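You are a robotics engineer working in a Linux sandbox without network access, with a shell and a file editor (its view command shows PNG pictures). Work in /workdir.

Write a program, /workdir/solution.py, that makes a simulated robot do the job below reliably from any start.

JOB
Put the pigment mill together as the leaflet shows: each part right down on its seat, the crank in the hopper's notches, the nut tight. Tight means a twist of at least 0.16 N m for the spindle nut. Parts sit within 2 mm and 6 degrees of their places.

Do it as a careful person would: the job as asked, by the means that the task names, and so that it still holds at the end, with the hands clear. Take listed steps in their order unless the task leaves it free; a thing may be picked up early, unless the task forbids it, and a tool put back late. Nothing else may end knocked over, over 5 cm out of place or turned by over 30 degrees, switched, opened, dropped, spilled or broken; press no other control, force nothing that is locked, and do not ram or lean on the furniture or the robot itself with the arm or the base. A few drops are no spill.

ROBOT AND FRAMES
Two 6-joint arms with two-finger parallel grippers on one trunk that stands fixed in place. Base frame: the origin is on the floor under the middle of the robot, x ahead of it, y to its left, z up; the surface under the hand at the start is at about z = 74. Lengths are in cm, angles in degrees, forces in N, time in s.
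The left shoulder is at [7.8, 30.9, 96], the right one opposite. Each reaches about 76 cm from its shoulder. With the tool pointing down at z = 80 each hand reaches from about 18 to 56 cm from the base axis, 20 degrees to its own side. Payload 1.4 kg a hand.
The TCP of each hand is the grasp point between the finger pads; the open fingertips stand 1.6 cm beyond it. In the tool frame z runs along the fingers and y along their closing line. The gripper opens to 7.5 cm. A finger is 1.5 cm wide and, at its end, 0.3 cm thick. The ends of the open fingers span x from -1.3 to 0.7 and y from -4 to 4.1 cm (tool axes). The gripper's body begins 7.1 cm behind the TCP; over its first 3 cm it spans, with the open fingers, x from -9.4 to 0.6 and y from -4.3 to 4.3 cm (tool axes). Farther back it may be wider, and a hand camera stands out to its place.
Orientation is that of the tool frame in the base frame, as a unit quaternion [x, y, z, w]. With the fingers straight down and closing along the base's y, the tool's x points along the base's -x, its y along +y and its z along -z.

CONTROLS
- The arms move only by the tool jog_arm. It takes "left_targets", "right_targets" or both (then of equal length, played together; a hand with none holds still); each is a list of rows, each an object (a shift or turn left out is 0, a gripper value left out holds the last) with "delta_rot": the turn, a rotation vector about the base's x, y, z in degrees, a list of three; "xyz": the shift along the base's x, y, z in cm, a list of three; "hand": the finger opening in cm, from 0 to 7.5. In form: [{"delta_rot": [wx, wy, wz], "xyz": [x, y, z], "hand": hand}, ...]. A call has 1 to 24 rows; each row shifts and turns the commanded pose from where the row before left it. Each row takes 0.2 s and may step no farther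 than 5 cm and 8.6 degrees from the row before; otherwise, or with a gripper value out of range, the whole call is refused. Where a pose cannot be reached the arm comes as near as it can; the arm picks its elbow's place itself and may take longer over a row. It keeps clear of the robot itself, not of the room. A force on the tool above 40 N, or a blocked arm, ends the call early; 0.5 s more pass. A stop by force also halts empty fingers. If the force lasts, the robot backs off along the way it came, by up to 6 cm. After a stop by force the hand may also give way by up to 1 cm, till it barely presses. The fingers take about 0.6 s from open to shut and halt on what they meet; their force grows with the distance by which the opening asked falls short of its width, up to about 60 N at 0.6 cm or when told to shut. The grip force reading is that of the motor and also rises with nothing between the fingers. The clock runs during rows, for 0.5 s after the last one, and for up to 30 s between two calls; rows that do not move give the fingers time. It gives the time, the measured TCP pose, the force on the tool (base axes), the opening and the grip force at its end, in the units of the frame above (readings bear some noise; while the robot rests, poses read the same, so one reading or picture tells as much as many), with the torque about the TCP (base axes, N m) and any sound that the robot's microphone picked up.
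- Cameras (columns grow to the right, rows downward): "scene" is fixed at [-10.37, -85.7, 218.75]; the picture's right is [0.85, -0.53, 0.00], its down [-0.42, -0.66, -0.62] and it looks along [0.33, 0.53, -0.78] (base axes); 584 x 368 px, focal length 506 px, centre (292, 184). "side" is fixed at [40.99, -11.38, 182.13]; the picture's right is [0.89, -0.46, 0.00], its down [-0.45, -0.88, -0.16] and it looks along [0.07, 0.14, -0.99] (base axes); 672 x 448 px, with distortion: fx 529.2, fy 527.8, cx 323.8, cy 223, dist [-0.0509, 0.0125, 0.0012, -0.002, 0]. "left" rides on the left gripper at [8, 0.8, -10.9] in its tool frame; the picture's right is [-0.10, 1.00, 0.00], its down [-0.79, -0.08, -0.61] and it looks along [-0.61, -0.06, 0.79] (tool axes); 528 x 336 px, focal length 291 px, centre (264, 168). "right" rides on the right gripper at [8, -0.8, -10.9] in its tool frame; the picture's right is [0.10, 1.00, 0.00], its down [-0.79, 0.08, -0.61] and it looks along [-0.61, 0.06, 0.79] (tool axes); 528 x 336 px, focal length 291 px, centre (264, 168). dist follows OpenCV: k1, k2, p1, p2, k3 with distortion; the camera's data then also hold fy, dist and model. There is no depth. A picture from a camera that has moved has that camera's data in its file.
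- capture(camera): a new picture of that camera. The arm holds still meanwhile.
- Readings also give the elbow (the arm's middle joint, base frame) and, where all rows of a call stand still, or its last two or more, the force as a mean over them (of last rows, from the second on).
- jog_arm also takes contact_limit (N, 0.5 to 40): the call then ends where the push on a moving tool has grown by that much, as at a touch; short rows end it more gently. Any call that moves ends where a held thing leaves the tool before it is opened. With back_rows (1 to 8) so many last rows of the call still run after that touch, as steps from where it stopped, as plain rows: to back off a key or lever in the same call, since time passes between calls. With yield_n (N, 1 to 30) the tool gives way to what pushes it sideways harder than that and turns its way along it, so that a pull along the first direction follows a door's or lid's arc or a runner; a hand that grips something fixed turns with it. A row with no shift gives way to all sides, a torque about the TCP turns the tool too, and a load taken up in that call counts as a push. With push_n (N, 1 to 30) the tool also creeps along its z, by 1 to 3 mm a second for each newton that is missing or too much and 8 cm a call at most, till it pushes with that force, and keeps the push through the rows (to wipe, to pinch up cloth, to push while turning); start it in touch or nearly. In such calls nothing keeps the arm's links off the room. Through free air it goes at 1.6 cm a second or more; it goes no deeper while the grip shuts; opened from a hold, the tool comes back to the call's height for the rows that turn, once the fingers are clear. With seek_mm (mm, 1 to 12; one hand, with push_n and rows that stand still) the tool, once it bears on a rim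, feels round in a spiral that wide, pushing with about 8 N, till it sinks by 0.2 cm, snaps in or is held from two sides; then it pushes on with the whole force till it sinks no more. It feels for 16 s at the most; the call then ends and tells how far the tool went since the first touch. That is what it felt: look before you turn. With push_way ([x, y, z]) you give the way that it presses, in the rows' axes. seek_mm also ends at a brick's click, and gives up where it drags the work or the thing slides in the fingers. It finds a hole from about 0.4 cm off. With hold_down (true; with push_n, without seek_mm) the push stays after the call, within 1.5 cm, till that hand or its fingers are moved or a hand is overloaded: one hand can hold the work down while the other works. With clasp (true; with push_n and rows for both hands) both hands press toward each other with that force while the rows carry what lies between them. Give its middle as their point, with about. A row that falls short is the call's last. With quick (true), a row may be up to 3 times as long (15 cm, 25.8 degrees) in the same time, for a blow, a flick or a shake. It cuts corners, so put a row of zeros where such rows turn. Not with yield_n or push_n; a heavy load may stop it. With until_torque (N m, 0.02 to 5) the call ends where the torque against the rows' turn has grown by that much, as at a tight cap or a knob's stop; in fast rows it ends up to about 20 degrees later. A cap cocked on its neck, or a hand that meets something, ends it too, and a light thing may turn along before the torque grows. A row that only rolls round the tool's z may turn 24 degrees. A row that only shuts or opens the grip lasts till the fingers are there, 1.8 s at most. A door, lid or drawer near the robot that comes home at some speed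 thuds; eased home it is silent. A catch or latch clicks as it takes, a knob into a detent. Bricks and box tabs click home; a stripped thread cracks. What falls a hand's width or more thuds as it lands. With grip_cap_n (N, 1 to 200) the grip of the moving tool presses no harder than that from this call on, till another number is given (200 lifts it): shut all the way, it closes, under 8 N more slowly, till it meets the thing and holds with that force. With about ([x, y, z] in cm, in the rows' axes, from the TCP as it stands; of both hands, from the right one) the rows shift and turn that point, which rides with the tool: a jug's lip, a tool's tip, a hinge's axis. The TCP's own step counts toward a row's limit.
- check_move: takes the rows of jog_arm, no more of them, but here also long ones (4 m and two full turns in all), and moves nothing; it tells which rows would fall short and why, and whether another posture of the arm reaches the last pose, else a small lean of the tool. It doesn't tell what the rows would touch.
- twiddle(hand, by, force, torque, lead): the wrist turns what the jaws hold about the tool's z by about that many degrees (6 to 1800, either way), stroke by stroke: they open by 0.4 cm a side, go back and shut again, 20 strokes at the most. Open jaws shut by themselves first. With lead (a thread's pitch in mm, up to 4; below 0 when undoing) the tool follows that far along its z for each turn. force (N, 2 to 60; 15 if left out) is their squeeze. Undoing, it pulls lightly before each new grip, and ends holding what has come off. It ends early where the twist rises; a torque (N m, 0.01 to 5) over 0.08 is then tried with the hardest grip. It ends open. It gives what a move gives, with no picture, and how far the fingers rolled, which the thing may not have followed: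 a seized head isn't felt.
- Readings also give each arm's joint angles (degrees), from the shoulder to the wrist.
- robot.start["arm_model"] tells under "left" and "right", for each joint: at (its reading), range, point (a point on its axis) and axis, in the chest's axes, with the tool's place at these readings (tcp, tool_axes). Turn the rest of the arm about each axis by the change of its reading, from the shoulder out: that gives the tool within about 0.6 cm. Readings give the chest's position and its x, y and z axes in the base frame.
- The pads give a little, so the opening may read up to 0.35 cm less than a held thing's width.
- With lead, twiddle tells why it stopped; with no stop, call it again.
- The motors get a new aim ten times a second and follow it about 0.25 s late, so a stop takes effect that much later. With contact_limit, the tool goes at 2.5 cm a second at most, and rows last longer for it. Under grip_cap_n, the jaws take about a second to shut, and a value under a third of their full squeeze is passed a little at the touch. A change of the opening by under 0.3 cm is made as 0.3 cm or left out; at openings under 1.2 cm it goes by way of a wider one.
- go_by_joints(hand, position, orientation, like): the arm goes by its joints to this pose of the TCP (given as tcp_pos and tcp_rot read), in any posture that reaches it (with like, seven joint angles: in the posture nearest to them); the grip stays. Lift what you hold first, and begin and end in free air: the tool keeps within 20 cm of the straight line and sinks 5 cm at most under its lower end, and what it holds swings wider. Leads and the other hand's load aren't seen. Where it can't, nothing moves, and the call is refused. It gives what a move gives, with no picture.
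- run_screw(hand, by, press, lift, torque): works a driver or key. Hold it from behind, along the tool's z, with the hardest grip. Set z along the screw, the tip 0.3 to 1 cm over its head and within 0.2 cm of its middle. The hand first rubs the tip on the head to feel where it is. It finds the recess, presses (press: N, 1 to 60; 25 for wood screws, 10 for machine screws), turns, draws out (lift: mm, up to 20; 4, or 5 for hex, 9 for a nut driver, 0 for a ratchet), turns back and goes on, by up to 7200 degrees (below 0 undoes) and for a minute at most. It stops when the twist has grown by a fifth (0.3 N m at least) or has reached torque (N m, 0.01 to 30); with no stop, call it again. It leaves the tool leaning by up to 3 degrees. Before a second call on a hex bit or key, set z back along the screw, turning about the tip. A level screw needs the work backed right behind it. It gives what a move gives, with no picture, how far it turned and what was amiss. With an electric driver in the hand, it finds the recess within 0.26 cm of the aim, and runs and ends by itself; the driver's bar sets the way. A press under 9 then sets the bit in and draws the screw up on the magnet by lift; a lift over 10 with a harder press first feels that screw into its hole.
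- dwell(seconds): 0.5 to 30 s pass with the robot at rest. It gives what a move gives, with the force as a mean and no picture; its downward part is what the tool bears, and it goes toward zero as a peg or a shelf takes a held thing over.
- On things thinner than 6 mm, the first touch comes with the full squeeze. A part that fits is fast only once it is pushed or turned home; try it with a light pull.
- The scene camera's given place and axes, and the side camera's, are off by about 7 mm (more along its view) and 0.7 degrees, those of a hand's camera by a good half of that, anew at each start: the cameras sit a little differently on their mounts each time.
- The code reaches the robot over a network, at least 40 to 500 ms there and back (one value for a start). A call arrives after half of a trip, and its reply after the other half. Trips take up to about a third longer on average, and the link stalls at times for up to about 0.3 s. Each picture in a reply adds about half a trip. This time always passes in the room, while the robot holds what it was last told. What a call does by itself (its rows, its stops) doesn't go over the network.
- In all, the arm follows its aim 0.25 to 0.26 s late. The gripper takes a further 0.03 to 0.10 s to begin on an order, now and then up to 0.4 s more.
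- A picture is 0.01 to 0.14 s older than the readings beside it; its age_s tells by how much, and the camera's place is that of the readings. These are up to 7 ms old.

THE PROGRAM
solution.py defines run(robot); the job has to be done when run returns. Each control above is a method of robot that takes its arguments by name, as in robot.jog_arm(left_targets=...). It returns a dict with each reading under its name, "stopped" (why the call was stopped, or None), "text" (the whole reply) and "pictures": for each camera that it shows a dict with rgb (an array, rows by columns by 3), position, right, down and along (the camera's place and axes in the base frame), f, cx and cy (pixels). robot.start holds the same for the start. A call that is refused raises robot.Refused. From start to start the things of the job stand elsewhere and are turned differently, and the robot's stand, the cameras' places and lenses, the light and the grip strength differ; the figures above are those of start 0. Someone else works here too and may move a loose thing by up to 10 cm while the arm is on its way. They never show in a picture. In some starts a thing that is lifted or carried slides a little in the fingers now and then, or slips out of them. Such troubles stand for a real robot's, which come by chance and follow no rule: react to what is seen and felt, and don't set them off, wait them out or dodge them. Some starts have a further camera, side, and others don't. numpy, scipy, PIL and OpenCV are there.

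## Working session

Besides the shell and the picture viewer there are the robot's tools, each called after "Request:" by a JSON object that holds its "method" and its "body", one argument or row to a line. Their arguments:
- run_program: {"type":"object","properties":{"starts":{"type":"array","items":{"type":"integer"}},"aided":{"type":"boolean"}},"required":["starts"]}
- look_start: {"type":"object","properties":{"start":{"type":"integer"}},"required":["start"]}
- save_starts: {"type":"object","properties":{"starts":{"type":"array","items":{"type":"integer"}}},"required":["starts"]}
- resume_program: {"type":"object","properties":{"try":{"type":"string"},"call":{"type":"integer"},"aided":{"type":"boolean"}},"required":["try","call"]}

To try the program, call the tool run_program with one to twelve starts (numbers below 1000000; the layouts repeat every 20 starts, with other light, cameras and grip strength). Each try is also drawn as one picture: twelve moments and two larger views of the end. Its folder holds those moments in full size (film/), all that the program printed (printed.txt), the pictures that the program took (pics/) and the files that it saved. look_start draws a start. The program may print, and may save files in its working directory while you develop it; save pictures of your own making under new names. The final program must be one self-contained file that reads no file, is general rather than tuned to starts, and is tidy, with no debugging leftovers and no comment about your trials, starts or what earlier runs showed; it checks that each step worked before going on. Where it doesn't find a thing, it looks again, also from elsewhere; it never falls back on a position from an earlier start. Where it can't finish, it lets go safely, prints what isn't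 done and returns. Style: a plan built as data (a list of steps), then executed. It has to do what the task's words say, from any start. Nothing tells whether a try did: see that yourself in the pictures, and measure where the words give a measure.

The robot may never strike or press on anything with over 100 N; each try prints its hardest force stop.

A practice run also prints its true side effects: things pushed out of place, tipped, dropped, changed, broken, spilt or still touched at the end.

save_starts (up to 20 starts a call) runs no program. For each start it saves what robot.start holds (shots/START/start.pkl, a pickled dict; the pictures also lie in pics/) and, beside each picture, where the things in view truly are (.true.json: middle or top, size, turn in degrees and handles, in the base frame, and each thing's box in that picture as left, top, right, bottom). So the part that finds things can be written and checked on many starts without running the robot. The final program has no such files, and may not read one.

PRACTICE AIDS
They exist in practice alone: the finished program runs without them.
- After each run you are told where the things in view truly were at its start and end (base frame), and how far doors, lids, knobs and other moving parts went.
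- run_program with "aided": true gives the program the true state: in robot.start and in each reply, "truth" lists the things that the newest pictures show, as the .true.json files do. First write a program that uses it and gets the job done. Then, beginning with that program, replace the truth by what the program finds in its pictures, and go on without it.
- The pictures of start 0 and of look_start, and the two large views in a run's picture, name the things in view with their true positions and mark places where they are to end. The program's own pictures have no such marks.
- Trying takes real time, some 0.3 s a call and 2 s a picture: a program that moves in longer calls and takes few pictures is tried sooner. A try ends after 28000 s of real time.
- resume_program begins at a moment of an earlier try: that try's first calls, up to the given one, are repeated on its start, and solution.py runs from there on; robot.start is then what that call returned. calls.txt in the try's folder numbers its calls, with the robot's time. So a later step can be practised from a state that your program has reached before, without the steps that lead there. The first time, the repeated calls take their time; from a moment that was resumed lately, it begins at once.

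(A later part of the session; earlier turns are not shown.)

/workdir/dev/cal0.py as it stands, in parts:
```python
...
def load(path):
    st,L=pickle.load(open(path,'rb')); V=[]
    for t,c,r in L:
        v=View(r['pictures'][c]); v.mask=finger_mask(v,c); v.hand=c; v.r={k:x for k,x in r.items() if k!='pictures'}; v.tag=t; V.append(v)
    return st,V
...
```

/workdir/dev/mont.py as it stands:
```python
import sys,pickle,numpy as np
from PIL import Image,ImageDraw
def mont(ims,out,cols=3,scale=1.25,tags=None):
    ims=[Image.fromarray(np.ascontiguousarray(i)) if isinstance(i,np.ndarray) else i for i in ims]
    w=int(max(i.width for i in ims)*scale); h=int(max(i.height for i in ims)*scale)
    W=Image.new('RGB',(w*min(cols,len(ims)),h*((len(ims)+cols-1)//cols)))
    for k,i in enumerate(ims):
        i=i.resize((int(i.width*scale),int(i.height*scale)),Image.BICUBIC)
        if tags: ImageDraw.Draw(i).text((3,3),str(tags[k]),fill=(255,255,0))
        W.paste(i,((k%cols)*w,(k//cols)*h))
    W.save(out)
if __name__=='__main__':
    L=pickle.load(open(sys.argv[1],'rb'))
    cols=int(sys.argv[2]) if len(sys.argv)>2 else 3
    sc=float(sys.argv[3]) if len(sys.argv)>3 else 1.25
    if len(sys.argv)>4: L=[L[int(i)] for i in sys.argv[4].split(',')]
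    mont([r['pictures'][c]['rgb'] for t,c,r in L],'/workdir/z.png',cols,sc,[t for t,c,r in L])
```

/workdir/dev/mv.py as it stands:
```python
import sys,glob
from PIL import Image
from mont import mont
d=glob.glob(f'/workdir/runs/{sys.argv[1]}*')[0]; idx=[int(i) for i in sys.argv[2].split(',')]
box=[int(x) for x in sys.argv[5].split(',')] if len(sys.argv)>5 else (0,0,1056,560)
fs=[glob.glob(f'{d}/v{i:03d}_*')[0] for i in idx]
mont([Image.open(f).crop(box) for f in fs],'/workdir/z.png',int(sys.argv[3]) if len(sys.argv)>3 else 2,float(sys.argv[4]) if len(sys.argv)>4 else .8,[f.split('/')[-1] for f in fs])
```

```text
[ 589  787.6]     swing hd 19.3 z 12.5 F [-4.4 -4.8  0. ] T [0.16 0.04 0.36] w 3.05 21.9 {'cran': -133.0, 'spin': -56.0, 'mill': -91.0}
[ 590  788.7]     swing hd 19.2 z 12.5 F [4.5 3.1 0.4] T [-0.04  0.14 -0.07] w 3.05 22.1 {'cran': -133.0, 'spin': -56.0, 'mill': -91.0}
[ 592  792.2] SAVED 6
[ 594  795.4] 129 left watch mill 0.63 beds 0.60 runn 0.44 copp 0.40 cran 0.12! spin 0.52
[ 595  795.4] 130 left inspect mill 0.61 beds 0.59 runn 0.45 copp 0.36 spin 0.49 cran 0.14!
[ 598  801.8] 131 right watch mill 0.64 beds 0.54 runn 0.37 copp 0.32! cran 0.12! spin 0.48
[ 599  801.8] 132 right inspect mill 0.51 beds 0.44 runn 0.33! copp 0.35 spin 0.45 cran 0.15!
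[ 600  806.2] SAVED 7
The mill is put together.

start 15: the program ran to its end; ended at 782 s after 575 calls; force stops 0; side effects: none; picture: runs/013_start15/film.png
truly, at the start (base frame, cm): bedstone middle [52.0, 15.0, 76.3], turned -70.0 degrees; runner stone middle [52.0, -18.5, 76.8], turned -55.0 degrees; copper hopper middle [52.8, 25.5, 77.0], turned -30.0 degrees; crank middle [59.8, -29.0, 78.1], turned -90.0 degrees; spindle nut middle [51.4, -29.0, 76.0], turned -90.0 degrees
truly, at the end (base frame, cm): bedstone middle [54.5, -2.0, 80.9], turned -91.0 degrees; runner stone middle [54.6, -1.9, 83.4], turned 2.0 degrees; copper hopper middle [54.6, -1.9, 85.8], turned -84.0 degrees; crank middle [54.6, -2.5, 88.9], turned -83.0 degrees; spindle nut middle [54.5, -1.9, 88.6], turned -57.0 degrees; mill base middle [54.5, -1.9, 82.3], turned -91.0 degrees; kit board middle [57.8, -2.0, 75.0], turned -90.0 degrees
 549  747.6]     swing hd 39.9 z 12.511 F [6.2 1.  1.2] T [0.02 0.1  0.23] w 3.12 21.1 {'cran': -82.0, 'spin': -49.0, 'mill': -90.0}
[ 550  748.5]     swing hd 38.0 z 12.511 F [3.6 1.  2.4] T [ 0.01 -0.01  0.21] w 3.12 20.6 {'cran': -82.0, 'spin': -49.0, 'mill': -90.0}
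[ 551  749.5]     swing hd 36.3 z 12.511 F [3.4 0.4 1.3] T [ 0.05 -0.02  0.17] w 3.1 20.3 {'cran': -82.0, 'spin': -49.0, 'mill': -90.0}
[ 552  750.5]     swing hd 34.3 z 12.511 F [ 2.8 -0.1  1.3] T [ 0.02 -0.01  0.18] w 3.1 19.3 {'cran': -82.0, 'spin': -49.0, 'mill': -90.0}
[ 553  752.0]     swing hd 32.4 z 12.511 F [ 0.3 -0.5  1.2] T [ 0.03 -0.05  0.12] w 3.08 21.5 {'cran': -82.0, 'spin': -49.0, 'mill': -90.0}
[ 554  752.9]     swing hd 30.5 z 12.511 F [-4.4 -2.9  0.1] T [ 0.01 -0.03  0.15] w 3.08 20.4 {'cran': -82.0, 'spin': -49.0, 'mill': -90.0}
[ 555  753.9]     swing hd 28.8 z 12.511 F [ 2.6 -0.3 -0.9] T [0.1  0.06 0.23] w 3.06 20.3 {'cran': -82.0, 'spin': -49.0, 'mill': -90.0}
[ 556  755.1]     swing hd 27.2 z 12.511 F [-1.4 -2.4  1.1] T [ 0.04 -0.01  0.25] w 3.06 20.0 {'cran': -82.0, 'spin': -49.0, 'mill': -90.0}
[ 557  756.1]     swing hd 25.5 z 12.511 F [-2.6 -4.   0.5] T [ 0.09 -0.03  0.29] w 3.06 20.2 {'cran': -82.0, 'spin': -50.0, 'mill': -90.0}
[ 558  757.0]     swing hd 24.1 z 12.511 F [-2.4 -4.8 -0.2] T [0.11 0.01 0.27] w 3.06 20.0 {'cran': -82.0, 'spin': -52.0, 'mill': -90.0}
[ 559  758.0]     swing hd 22.5 z 12.511 F [-3.4 -5.  -0.4] T [0.15 0.03 0.31] w 3.06 19.5 {'cran': -82.0, 'spin': -53.0, 'mill': -90.0}
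[ 560  759.1]     swing hd 21.1 z 12.511 F [ 0.2 -1.   1.5] T [0.17 0.08 0.3 ] w 3.06 20.5 {'cran': -82.0, 'spin': -54.0, 'mill': -90.0}
[ 561  760.1]     swing hd 19.4 z 12.511 F [-2.2 -5.  -0.2] T [0.24 0.06 0.35] w 3.06 20.2 {'cran': -82.0, 'spin': -55.0, 'mill': -91.0}
[ 562  761.0]     swing hd 17.7 z 12.511 F [-2.9 -4.7 -0.1] T [0.17 0.   0.36] w 3.06 20.1 {'cran': -83.0, 'spin': -57.0, 'mill': -91.0}
[ 563  762.2]     swing hd 17.9 z 12.511 F [ 1.6  1.5 -0.3] T [-0.04  0.01 -0.08] w 3.06 20.2 {'cran': -83.0, 'spin': -57.0, 'mill': -91.0}
[ 565  765.3] SAVED 6
[ 567  768.2] 117 left watch mill 0.71 beds 0.53 runn 0.68 copp 0.53 cran 0.26! spin 0.60
[ 568  768.2] 118 left inspect mill 0.70 beds 0.51 runn 0.64 copp 0.51 spin 0.61 cran 0.70
[ 571  774.8] 119 right watch mill 0.73 beds 0.57 runn 0.49 copp 0.56 cran 0.75 spin 0.50
[ 572  774.8] 120 right inspect mill 0.63 beds 0.43 runn 0.36 copp 0.46 spin 0.52 cran 0.69
[ 573  779.1] SAVED 7
The mill is put together.

start 16: the program ran to its end; ended at 240 s after 244 calls; force stops 0; side effects: none; picture: runs/013_start16/film.png
truly, at the start (base frame, cm): bedstone middle [52.0, 15.0, 76.3], turned -70.0 degrees; runner stone middle [52.0, -18.5, 76.8], turned -55.0 degrees; copper hopper middle [52.8, 25.5, 77.0], turned -30.0 degrees; crank middle [59.8, -29.0, 78.1], turned -90.0 degrees; spindle nut middle [51.4, -29.0, 76.0], turned -90.0 degrees
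truly, at the end (base frame, cm): bedstone middle [54.5, -2.0, 80.9], turned -89.0 degrees; runner stone middle [54.5, -2.0, 83.4], turned -7.0 degrees; copper hopper middle [54.5, -2.0, 85.8], turned -95.0 degrees; crank middle [59.8, -29.0, 78.1], turned -90.0 degrees; spindle nut middle [51.4, -29.0, 76.0], turned -90.0 degrees; mill base middle [54.4, -2.0, 82.3], turned -90.0 degrees; kit board middle [57.8, -2.0, 75.0], turned -90.0 degrees
n 0.68 cran 0.70 spin 0.71 copp 0.60
[ 203  202.5] 63 right observe mill 0.58 beds 0.58 runn 0.67 copp 0.68
[ 203  202.5]    copper hopper rel [ 0.46  0.29 14.65] yaw -92.9 (mill 2.2) tilt [-0.33 -1.76] TRUE [54.9, -1.5, 91.5] yaw -96.0 tilt 2 foot 89.7 F [ 0.7 -0.7 -2.6] w 5.61
[ 212  209.8] 64 left observe mill 0.60 runn 0.69 cran 0.72 spin 0.71 copp 0.62
[ 213  209.8] 65 right observe mill 0.55 beds 0.51 runn 0.71 copp 0.70
[ 213  209.8]    copper hopper rel [-0.22 -0.24 14.55] yaw -92.6 (mill 2.2) tilt [-0.    0.43] TRUE [54.3, -2.0, 91.4] yaw -95.0 tilt 1 foot 89.7 F [-4.3  2.7 -2. ] w 5.61
[ 215  211.5] 66 left observe mill 0.61 runn 0.57 cran 0.65 spin 0.72 copp 0.60
[ 216  211.5] 67 right observe mill 0.57 beds 0.52 runn 0.71 copp 0.69
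[ 216  211.5]    copper hopper rel [-0.14 -0.09 14.34] yaw -92.3 (mill 2.2) tilt [0.3  0.58] TRUE [54.4, -1.8, 91.2] yaw -95.0 tilt 0 foot 89.5 F [ 4.4 -3.1 -0.4] w 5.61
[ 221  216.4]     sink 13.1 behind 0.0 [ 0.32 -0.29] [0.4 0.6 0.2]
[ 222  216.4] 68 left observe mill 0.58 runn 0.68 cran 0.72 spin 0.70 copp 0.61
[ 223  216.4] 69 right observe mill 0.56 beds 0.62 runn 0.63 copp 0.70
[ 223  216.4]    copper hopper rel [ 0.47 -0.3  13.41] yaw -92.2 (mill 2.2) tilt [-0.94 -1.39] TRUE [54.9, -2.0, 90.2] yaw -94.0 tilt 2 foot 88.4 F [0.4 0.6 0.2] w 5.61
[ 225  220.2]     sink 9.81 behind 0.0 [ 0.44 -0.26] [-5.9  3.6 -0.2]
[ 226  220.2] 70 left observe mill 0.71 beds 0.52 runn 0.67 cran 0.75 spin 0.68 copp 0.62
[ 227  220.2] 71 right observe mill 0.61 beds 0.62 runn 0.54 copp 0.59
[ 227  220.2]    copper hopper rel [0.39 0.06 9.64] yaw -92.1 (mill 2.2) tilt [-1.36 -1.48] TRUE [54.8, -1.9, 86.7] yaw -96.0 tilt 2 foot 84.8 F [-5.9  3.6 -0.2] w 5.54
[ 232  225.1]     sink 8.67 behind 0.21 [-0.06 -0.03] [-1.9  1.9  7.8]
[ 233  225.1] 72 left observe mill 0.69 beds 0.58 runn 0.71 cran 0.73 spin 0.64 copp 0.60
[ 234  225.1] 73 right observe mill 0.58 beds 0.54 runn 0.50 copp 0.56
[ 234  225.1]    copper hopper rel [0.28 0.49 8.63] yaw -91.0 (mill 2.2) tilt [1.75 0.84] TRUE [54.5, -2.0, 85.8] yaw -95.0 tilt 0 foot 84.1 F [-1.9  1.9  7.8] w 5.54
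[ 238  230.1] 74 left attempt mill 0.71 beds 0.64 runn 0.63 cran 0.72 spin 0.69 copp 0.65
[ 239  230.1] 75 right attempt mill 0.63 beds 0.63 runn 0.50 copp 0.57
Stopped: the copper hopper is not on its seat. Not done: seat the hopper on the runner's square; lay the crank in the hopper's notches; set the nut on the spindle; run the nut down and tighten it; check that all parts sit right.

start 17: the program ran to its end; ended at 873 s after 599 calls; force stops 0; side effects: none; picture: runs/013_start17/film.png
truly, at the start (base frame, cm): bedstone middle [52.0, 15.0, 76.3], turned -70.0 degrees; runner stone middle [52.0, -18.5, 76.8], turned -55.0 degrees; copper hopper middle [52.8, 25.5, 77.0], turned -30.0 degrees; crank middle [59.8, -29.0, 78.1], turned -90.0 degrees; spindle nut middle [51.4, -29.0, 76.0], turned -90.0 degrees
truly, at the end (base frame, cm): bedstone middle [54.6, -2.0, 80.9], turned -90.0 degrees; runner stone middle [54.6, -2.0, 83.4], turned 4.0 degrees; copper hopper middle [54.6, -2.0, 85.8], turned -83.0 degrees; crank middle [54.7, -2.4, 88.9], turned -81.0 degrees; spindle nut middle [54.6, -1.9, 88.6], turned -55.0 degrees; mill base middle [54.6, -1.9, 82.3], turned -91.0 degrees; kit board middle [57.8, -2.0, 75.0], turned -90.0 degrees
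 cran 0.18! spin 0.61
[ 573  835.5]     swing hd 42.4 z 12.503 F [4.3 0.6 0. ] T [0.08 0.11 0.28] w 3.12 20.2 {'cran': -80.0, 'spin': -48.0, 'mill': -90.0}
[ 574  836.5]     swing hd 40.9 z 12.503 F [6.6 1.8 1.9] T [0.   0.12 0.23] w 3.12 20.6 {'cran': -80.0, 'spin': -49.0, 'mill': -90.0}
[ 575  837.7]     swing hd 39.4 z 12.503 F [ 0.4 -2.1  1.7] T [0.07 0.06 0.28] w 3.12 20.6 {'cran': -80.0, 'spin': -50.0, 'mill': -90.0}
[ 576  838.7]     swing hd 37.8 z 12.503 F [5.5 0.8 1.4] T [0.06 0.16 0.32] w 3.12 20.4 {'cran': -80.0, 'spin': -51.0, 'mill': -90.0}
[ 577  840.0]     swing hd 36.1 z 12.503 F [5.  0.8 2.2] T [0.09 0.11 0.29] w 3.12 20.3 {'cran': -80.0, 'spin': -52.0, 'mill': -90.0}
[ 578  841.0]     swing hd 34.3 z 12.503 F [ 3.3 -0.4  4.2] T [0.1  0.14 0.27] w 3.12 20.7 {'cran': -80.0, 'spin': -52.0, 'mill': -90.0}
[ 579  842.1]     swing hd 32.7 z 12.503 F [ 2.5 -0.8  4.7] T [0.14 0.05 0.25] w 3.12 19.9 {'cran': -80.0, 'spin': -52.0, 'mill': -90.0}
[ 580  843.1]     swing hd 31.0 z 12.503 F [-3.8 -2.8  3.2] T [0.09 0.02 0.26] w 3.12 19.7 {'cran': -80.0, 'spin': -52.0, 'mill': -90.0}
[ 581  844.4]     swing hd 29.0 z 12.503 F [-6.9 -4.6  0.6] T [ 0.02 -0.02  0.17] w 3.1 25.5 {'cran': -80.0, 'spin': -52.0, 'mill': -90.0}
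[ 582  845.5]     swing hd 27.3 z 12.503 F [-1.3 -1.1  2. ] T [0.11 0.04 0.18] w 3.08 24.9 {'cran': -81.0, 'spin': -52.0, 'mill': -90.0}
[ 583  846.6]     swing hd 25.0 z 12.503 F [-1.3 -2.2  2.9] T [0.17 0.04 0.14] w 3.06 24.6 {'cran': -81.0, 'spin': -52.0, 'mill': -90.0}
[ 584  847.7]     swing hd 23.4 z 12.503 F [-5.8 -4.5  1.2] T [0.21 0.05 0.29] w 3.06 23.6 {'cran': -81.0, 'spin': -52.0, 'mill': -90.0}
[ 585  848.7]     swing hd 22.0 z 12.503 F [-2.  -3.9  0.5] T [0.11 0.11 0.32] w 3.04 22.6 {'cran': -81.0, 'spin': -53.0, 'mill': -91.0}
[ 586  849.8]     swing hd 20.3 z 12.503 F [-3.8 -4.1  0.1] T [0.19 0.09 0.36] w 3.04 22.7 {'cran': -81.0, 'spin': -55.0, 'mill': -91.0}
[ 587  850.8]     swing hd 20.1 z 12.503 F [3.2 2.9 3.7] T [-0.02  0.17 -0.08] w 3.04 23.3 {'cran': -81.0, 'spin': -55.0, 'mill': -91.0}
[ 589  854.6] SAVED 6
[ 591  857.9] 125 left watch mill 0.76 beds 0.50 runn 0.73 copp 0.52 cran 0.27! spin 0.67
[ 592  857.9] 126 left inspect mill 0.77 beds 0.48 runn 0.76 copp 0.53 spin 0.62 cran 0.73
[ 595  865.5] 127 right watch mill 0.67 beds 0.51 runn 0.52 copp 0.51 cran 0.72 spin 0.53
[ 596  865.5] 128 right inspect mill 0.70 beds 0.44 runn 0.53 copp 0.51 spin 0.50 cran 0.73
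[ 597  870.2] SAVED 7
The mill is put together.

start 18: the program ran to its end; ended at 679 s after 602 calls; force stops 0; side effects: none; picture: runs/013_start18/film.png
truly, at the start (base frame, cm): bedstone middle [52.0, 15.0, 76.3], turned -70.0 degrees; runner stone middle [52.0, -18.5, 76.8], turned -55.0 degrees; copper hopper middle [52.8, 25.5, 77.0], turned -30.0 degrees; crank middle [59.8, -29.0, 78.1], turned -90.0 degrees; spindle nut middle [51.4, -29.0, 76.0], turned -90.0 degrees
truly, at the end (base frame, cm): bedstone middle [54.5, -2.0, 80.9], turned -93.0 degrees; runner stone middle [54.4, -1.9, 83.4], turned -22.0 degrees; copper hopper middle [54.4, -1.9, 85.8], turned -116.0 degrees; crank middle [54.2, -2.4, 88.9], turned -117.0 degrees; spindle nut middle [54.5, -1.9, 88.5], turned -57.0 degrees; mill base middle [54.5, -1.9, 82.3], turned -90.0 degrees; kit board middle [57.8, -2.0, 75.0], turned -90.0 degrees
[ 530  579.2] 118 right regrip_nut mill 0.60 runn 0.50 copp 0.54 cran 0.15! spin 0.62
[ 535  586.7]     swing hd -6.1 z 12.659 F [-4.5 -5.2 -0.2] T [-0.01  0.08  0.09] w 3.04 25.1 {'cran': -83.0, 'spin': -114.0, 'mill': -90.0}
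[ 538  591.2] 119 right regrip_nut mill 0.70 beds 0.11? runn 0.61 copp 0.48 cran 0.15! spin 0.65
[ 543  598.6]     swing hd -5.9 z 12.626 F [-3.  -3.9  0.4] T [-0.2   0.04  0.08] w 3.13 20.8 {'cran': -83.0, 'spin': 173.0, 'mill': -90.0}
[ 546  602.7] 120 right regrip_nut mill 0.62 runn 0.55 copp 0.53 cran 0.14! spin 0.63
[ 551  609.8]     swing hd -5.8 z 12.608 F [-4.9 -3.9 -0.6] T [-0.14  0.08  0.1 ] w 3.04 20.5 {'cran': -77.0, 'spin': 100.0, 'mill': -90.0}
[ 554  614.0] 121 right regrip_nut mill 0.53 runn 0.53 copp 0.53 cran 0.14! spin 0.63
[ 559  623.7]     swing hd -6.6 z 12.578 F [-5.1 -5.5  0.4] T [-0.02  0.    0.07] w 3.12 19.6 {'cran': -77.0, 'spin': 27.0, 'mill': -90.0}
[ 562  627.8] 122 right regrip_nut mill 0.52 runn 0.42 copp 0.44 cran 0.09! spin 0.58
[ 567  636.2]    STOPPED stopped in row 10 (right hand): the torque grew by the amount asked; the commanded pose is
[ 567  636.2]     swing hd 10.0 z 12.586 F [3.8 3.  3.9] T [ 0.07  0.06 -0.07] w 3.08 24.8 {'cran': -118.0, 'spin': -34.0, 'mill': -90.0}
[ 570  640.1] 123 right regrip_nut mill 0.59 runn 0.30! copp 0.23! cran 0.08! spin 0.56
[ 575  646.3]    STOPPED stopped in row 4 (right hand): the torque grew by the amount asked; the commanded pose is 
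[ 575  646.3]     swing hd 47.0 z 13.027 F [-5. -3.  0.] T [ 0.09  0.   -0.11] w 3.08 25.1 {'cran': -117.0, 'spin': -54.0, 'mill': -90.0}
[ 578  649.2] 124 right regrip_nut mill 0.48 runn 0.24! copp 0.18! cran 0.10! spin 0.59
[ 583  655.3]    STOPPED stopped in row 4 (right hand): the held thing left the tool; the commanded pose is now the
[ 583  655.3]     swing hd 44.2 z 13.101 F [ 0.  -0.7 -0.4] T [ 0.01 -0.01  0.04] w 0.0 26.8 {'cran': -117.0, 'spin': -54.0, 'mill': -90.0}
[ 586  657.8] 125 right regrip_nut mill 0.52 runn 0.31? copp 0.29! cran 0.10! spin 0.57
[ 592  664.7]    STOPPED stopped in row 5 (right hand): the torque grew by the amount asked; the commanded pose is 
[ 592  664.7]     swing hd 46.8 z 13.348 F [-6.7 -3.2 -0.1] T [ 0.07  0.   -0.19] w 3.04 21.4 {'cran': -117.0, 'spin': -57.0, 'mill': -90.0}
[ 595  667.6] 126 right regrip_nut mill 0.40 runn 0.05? copp 0.20! cran 0.12! spin 0.61
Stopped: the spindle nut is not in the right hand. Not done: run the nut down and tighten it; check that all parts sit right.

start 19: the program ran to its end; ended at 860 s after 537 calls; force stops 0; side effects: none; picture: runs/013_start19/film.png
truly, at the start (base frame, cm): bedstone middle [52.0, 15.0, 76.3], turned -70.0 degrees; runner stone middle [52.0, -18.5, 76.8], turned -55.0 degrees; copper hopper middle [52.8, 25.5, 77.0], turned -30.0 degrees; crank middle [59.8, -29.0, 78.1], turned -90.0 degrees; spindle nut middle [51.4, -29.0, 76.0], turned -90.0 degrees
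truly, at the end (base frame, cm): bedstone middle [54.6, -2.0, 80.9], turned -90.0 degrees; runner stone middle [54.6, -2.0, 83.4], turned 2.0 degrees; copper hopper middle [54.6, -2.0, 85.8], turned -86.0 degrees; crank middle [54.6, -2.4, 88.9], turned -84.0 degrees; spindle nut middle [54.5, -2.0, 88.6], turned -45.0 degrees; mill base middle [54.5, -2.0, 82.3], turned -90.0 degrees; kit board middle [57.8, -2.0, 75.0], turned -90.0 degrees
60  709.2]     swing hd -5.4 z 12.626 F [-5.9 -5.4  0.2] T [0.03 0.1  0.08] w 3.07 21.5 {'cran': -86.0, 'spin': -111.0, 'mill': -90.0}
[ 463  714.3] 107 right regrip_nut mill 0.60 beds 0.31? runn 0.57 copp 0.49 cran 0.57 spin 0.59
[ 466  722.5]     swing hd -4.1 z 12.708 F [-5.1 -4.   0.8] T [-0.05  0.05  0.07] w 3.14 20.4 {'cran': -86.0, 'spin': 177.0, 'mill': -90.0}
[ 469  727.4] 108 right regrip_nut mill 0.61 runn 0.46 copp 0.52 cran 0.56 spin 0.57
[ 473  736.6]     swing hd -5.2 z 12.633 F [-4.3 -4.3  2.8] T [-0.1   0.12  0.1 ] w 3.04 21.8 {'cran': -86.0, 'spin': 101.0, 'mill': -90.0}
[ 476  741.3] 109 right regrip_nut mill 0.60 runn 0.53 copp 0.50 cran 0.55 spin 0.55
[ 481  751.0]     swing hd -5.3 z 12.592 F [-5.2 -4.9  2.2] T [-0.07  0.04  0.03] w 3.1 21.3 {'cran': -86.0, 'spin': 30.0, 'mill': -90.0}
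[ 484  755.9] 110 right regrip_nut mill 0.60 runn 0.51 copp 0.52 cran 0.50 spin 0.61
[ 489  765.5]     swing hd -5.0 z 12.576 F [-7.2 -4.7  2.1] T [-0.02  0.08  0.08] w 3.1 21.2 {'cran': -85.0, 'spin': -43.0, 'mill': -90.0}
[ 492  770.3] 111 right regrip_nut mill 0.56 runn 0.54 copp 0.58 cran 0.53 spin 0.60
[ 497  779.8]     swing hd -5.1 z 12.556 F [-5.4 -3.7  0.1] T [-0.05  0.04  0.07] w 3.07 20.6 {'cran': -85.0, 'spin': -114.0, 'mill': -90.0}
[ 500  784.8] 112 right regrip_nut mill 0.60 beds 0.22? runn 0.52 copp 0.54 cran 0.47 spin 0.57
[ 505  794.4]     swing hd -4.8 z 12.537 F [-5.2 -5.1  0.5] T [-0.08  0.06  0.07] w 3.14 20.7 {'cran': -85.0, 'spin': 173.0, 'mill': -90.0}
[ 508  799.3] 113 right regrip_nut mill 0.56 runn 0.47 copp 0.58 cran 0.50 spin 0.64
[ 513  811.8]     swing hd -5.5 z 12.518 F [-6.9 -5.1  0.7] T [0.09 0.09 0.06] w 3.07 20.3 {'cran': -85.0, 'spin': 99.0, 'mill': -90.0}
[ 516  816.8] 114 right regrip_nut mill 0.57 runn 0.42 copp 0.18! cran 0.25! spin 0.63
[ 521  826.5]     swing hd -5.0 z 12.876 F [-6.7 -4.8  0.7] T [-0.02  0.05  0.1 ] w 3.1 21.4 {'cran': -84.0, 'spin': 29.0, 'mill': -90.0}
[ 524  831.5] 115 right regrip_nut mill 0.58 runn 0.54 copp 0.53 cran 0.49 spin 0.60
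[ 528  841.3]    STOPPED stopped in row 11 (right hand): the torque grew by the amount asked; the commanded pose is
[ 528  841.3]     swing hd -2.8 z 13.193 F [0.1 0.8 3.1] T [-0.01  0.05  0.  ] w 3.07 20.1 {'cran': -84.0, 'spin': -45.0, 'mill': -90.0}
[ 531  846.1] 116 right regrip_nut mill 0.58 runn 0.50 copp 0.52 cran 0.46 spin 0.60
Stopped: the spindle nut is not in the right hand. Not done: run the nut down and tighten it; check that all parts sit right.
```

```bash
cd /workdir/dev; cat > lg.py <<'EOF'
import sys,pickle,glob,numpy as np
def log(run):
    d=glob.glob(f'/workdir/runs/{run}')[0]
    return pickle.load(open(d+'/log.pkl','rb'))
def tr(r,name):
    for t in r.get('truth') or []:
        if t['name']==name: return t
def kind(n,kw):
    if n!='jog_arm': return n
    rows=kw.get('left_targets') or kw.get('right_targets')
    h='L' if 'left_targets' in kw else 'R'
    if 'hand' in rows[0]: return f"{h} grip {rows[0]['hand']}"
    rot=sum(np.array(r.get('delta_rot',[0,0,0])) for r in rows); x=sum(np.array(r.get('xyz',[0,0,0])) for r in rows)
    return f"{h} move {np.round(x,2)} rz {rot[2]:.0f}"
if __name__=='__main__':
  for s in sys.argv[2:]:
    st,L=log(f'{sys.argv[1]}_start{s}'); last=None; print('start',s)
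    for i,(n,kw,r) in enumerate(L):
        c,nu=tr(r,'crank'),tr(r,'spindle nut')
        if c and nu and nu['foot_top_z'][0]<88.6 and nu['foot_top_z'][0]>87:
            if last is not None and abs(c['yaw']-last)>=3: print('  ',i+1,kind(n,kw),'crank',last,'->',c['yaw'],'tilt',c['tilt'],'nut',nu['foot_top_z'][0],nu['yaw'],r.get('stopped') and 'STOP')
            last=c['yaw']
EOF
python3 lg.py 013 8 9 10 12 13 14 15 17 18 19
```

```text
start 8
   397 R move [ 0.14 -0.64 -0.1 ] rz 75 crank -85.0 -> -82.0 tilt 0 nut 88.3 -91.0 None
   508 R move [ 0.1  -0.65 -0.53] rz 75 crank -79.0 -> -76.0 tilt 0 nut 87.9 -29.0 None
   514 R move [ 0.66 -0.46  0.03] rz 73 crank -76.0 -> -72.0 tilt 0 nut 87.9 -102.0 None
   530 R move [ 0.27 -0.61 -0.16] rz 75 crank -72.0 -> -56.0 tilt 0 nut 87.9 112.0 None
   538 R move [ 0.5  -0.43  0.09] rz 75 crank -56.0 -> -47.0 tilt 0 nut 87.8 39.0 None
start 9
   341 R move [ 0.45 -0.44 -0.35] rz 74 crank -90.0 -> -86.0 tilt 0 nut 88.4 -107.0 None
   527 R move [-0.96  0.89 -0.47] rz -74 crank -75.0 -> -99.0 tilt 0 nut 87.8 -5.0 STOP
start 10
start 12
   550 R move [-0.37  0.88 -0.14] rz -74 crank -81.0 -> -99.0 tilt 0 nut 87.8 -17.0 STOP
start 13
   426 R move [-0.94  0.84 -0.41] rz -74 crank -85.0 -> -106.0 tilt 0 nut 88.1 -175.0 None
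   442 R move [ 0.58 -0.7  -0.02] rz 74 crank -106.0 -> -102.0 tilt 0 nut 88.1 38.0 None
   488 R move [ 0.5  -0.37 -0.19] rz 74 crank -99.0 -> -96.0 tilt 0 nut 87.9 -36.0 None
start 14
   497 R move [ 0.17 -0.87 -0.44] rz 74 crank -87.0 -> -84.0 tilt 0 nut 88.0 -114.0 None
   511 R move [-0.7   1.18 -0.54] rz -74 crank -83.0 -> -135.0 tilt 0 nut 88.0 101.0 STOP
start 15
start 17
start 18
   545 R move [ 0.44 -0.46  0.13] rz 75 crank -83.0 -> -77.0 tilt 0 nut 87.9 172.0 None
   567 R move [-0.63  0.77 -0.29] rz -74 crank -77.0 -> -118.0 tilt 0 nut 87.8 -34.0 STOP
start 19
```

```bash
cd /workdir/dev; ls ../runs/013_start13/v1[01]*; python3 - <<'EOF'
from PIL import Image
from mont import mont
import glob
fs=sorted(glob.glob('../runs/010_start0/v00[0-3]*'))+sorted(glob.glob('../runs/013_start13/v11*'))[:2]
ims=[]
for f in fs:
    im=Image.open(f)
    ims.append(im.crop((250,60,850,460)))
mont(ims,'/workdir/z.png',3,.85,[f.split('/')[-1] for f in fs])
EOF
```

```text
../runs/013_start13/v100_r_regrip_nut.jpg
../runs/013_start13/v105_r_regrip_nut.jpg
../runs/013_start13/v110_r_regrip_nut.jpg
../runs/013_start13/v115_r_regrip_nut.jpg
```

View /workdir/z.png

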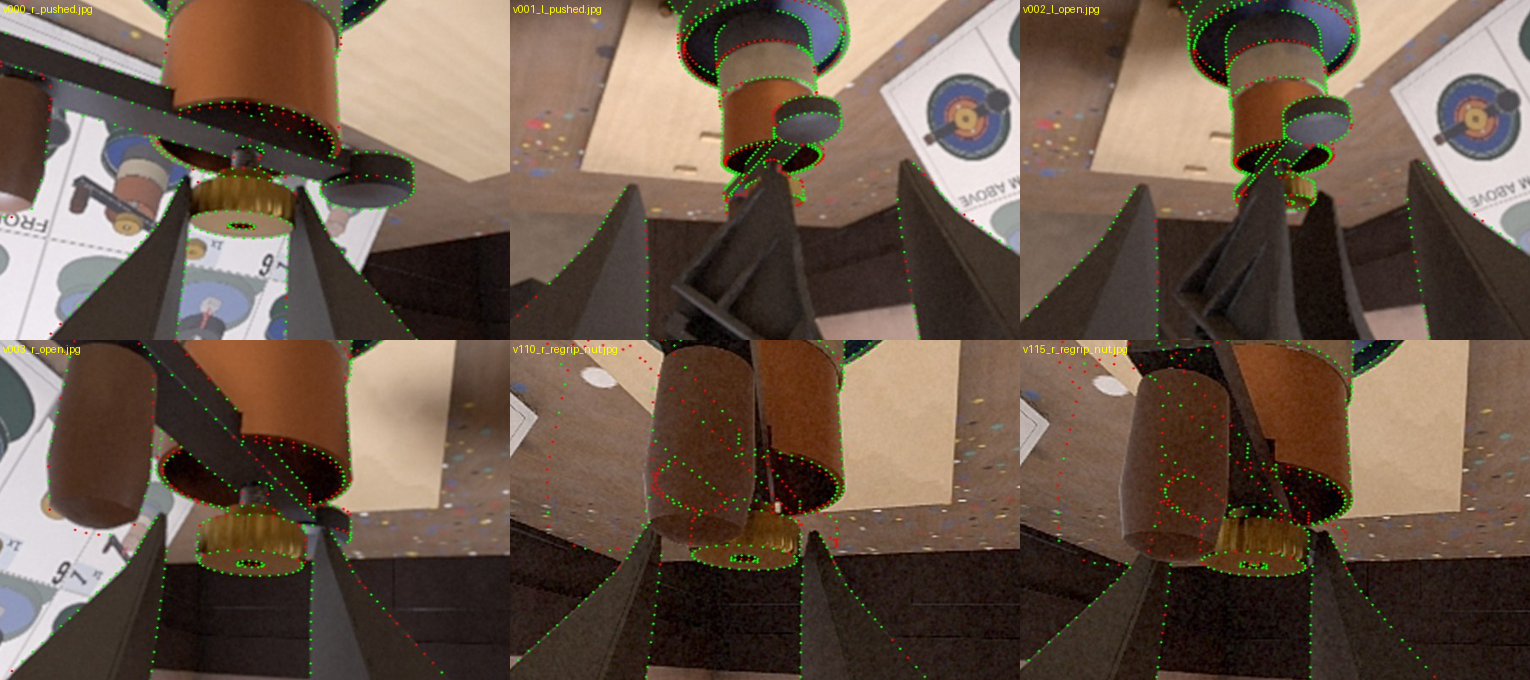

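```bash
cd /workdir/dev; python3 mv.py 013_start11 51,52,53,54,55,56 3 0.85 230,0,830,420
```

```text
(no output)
```

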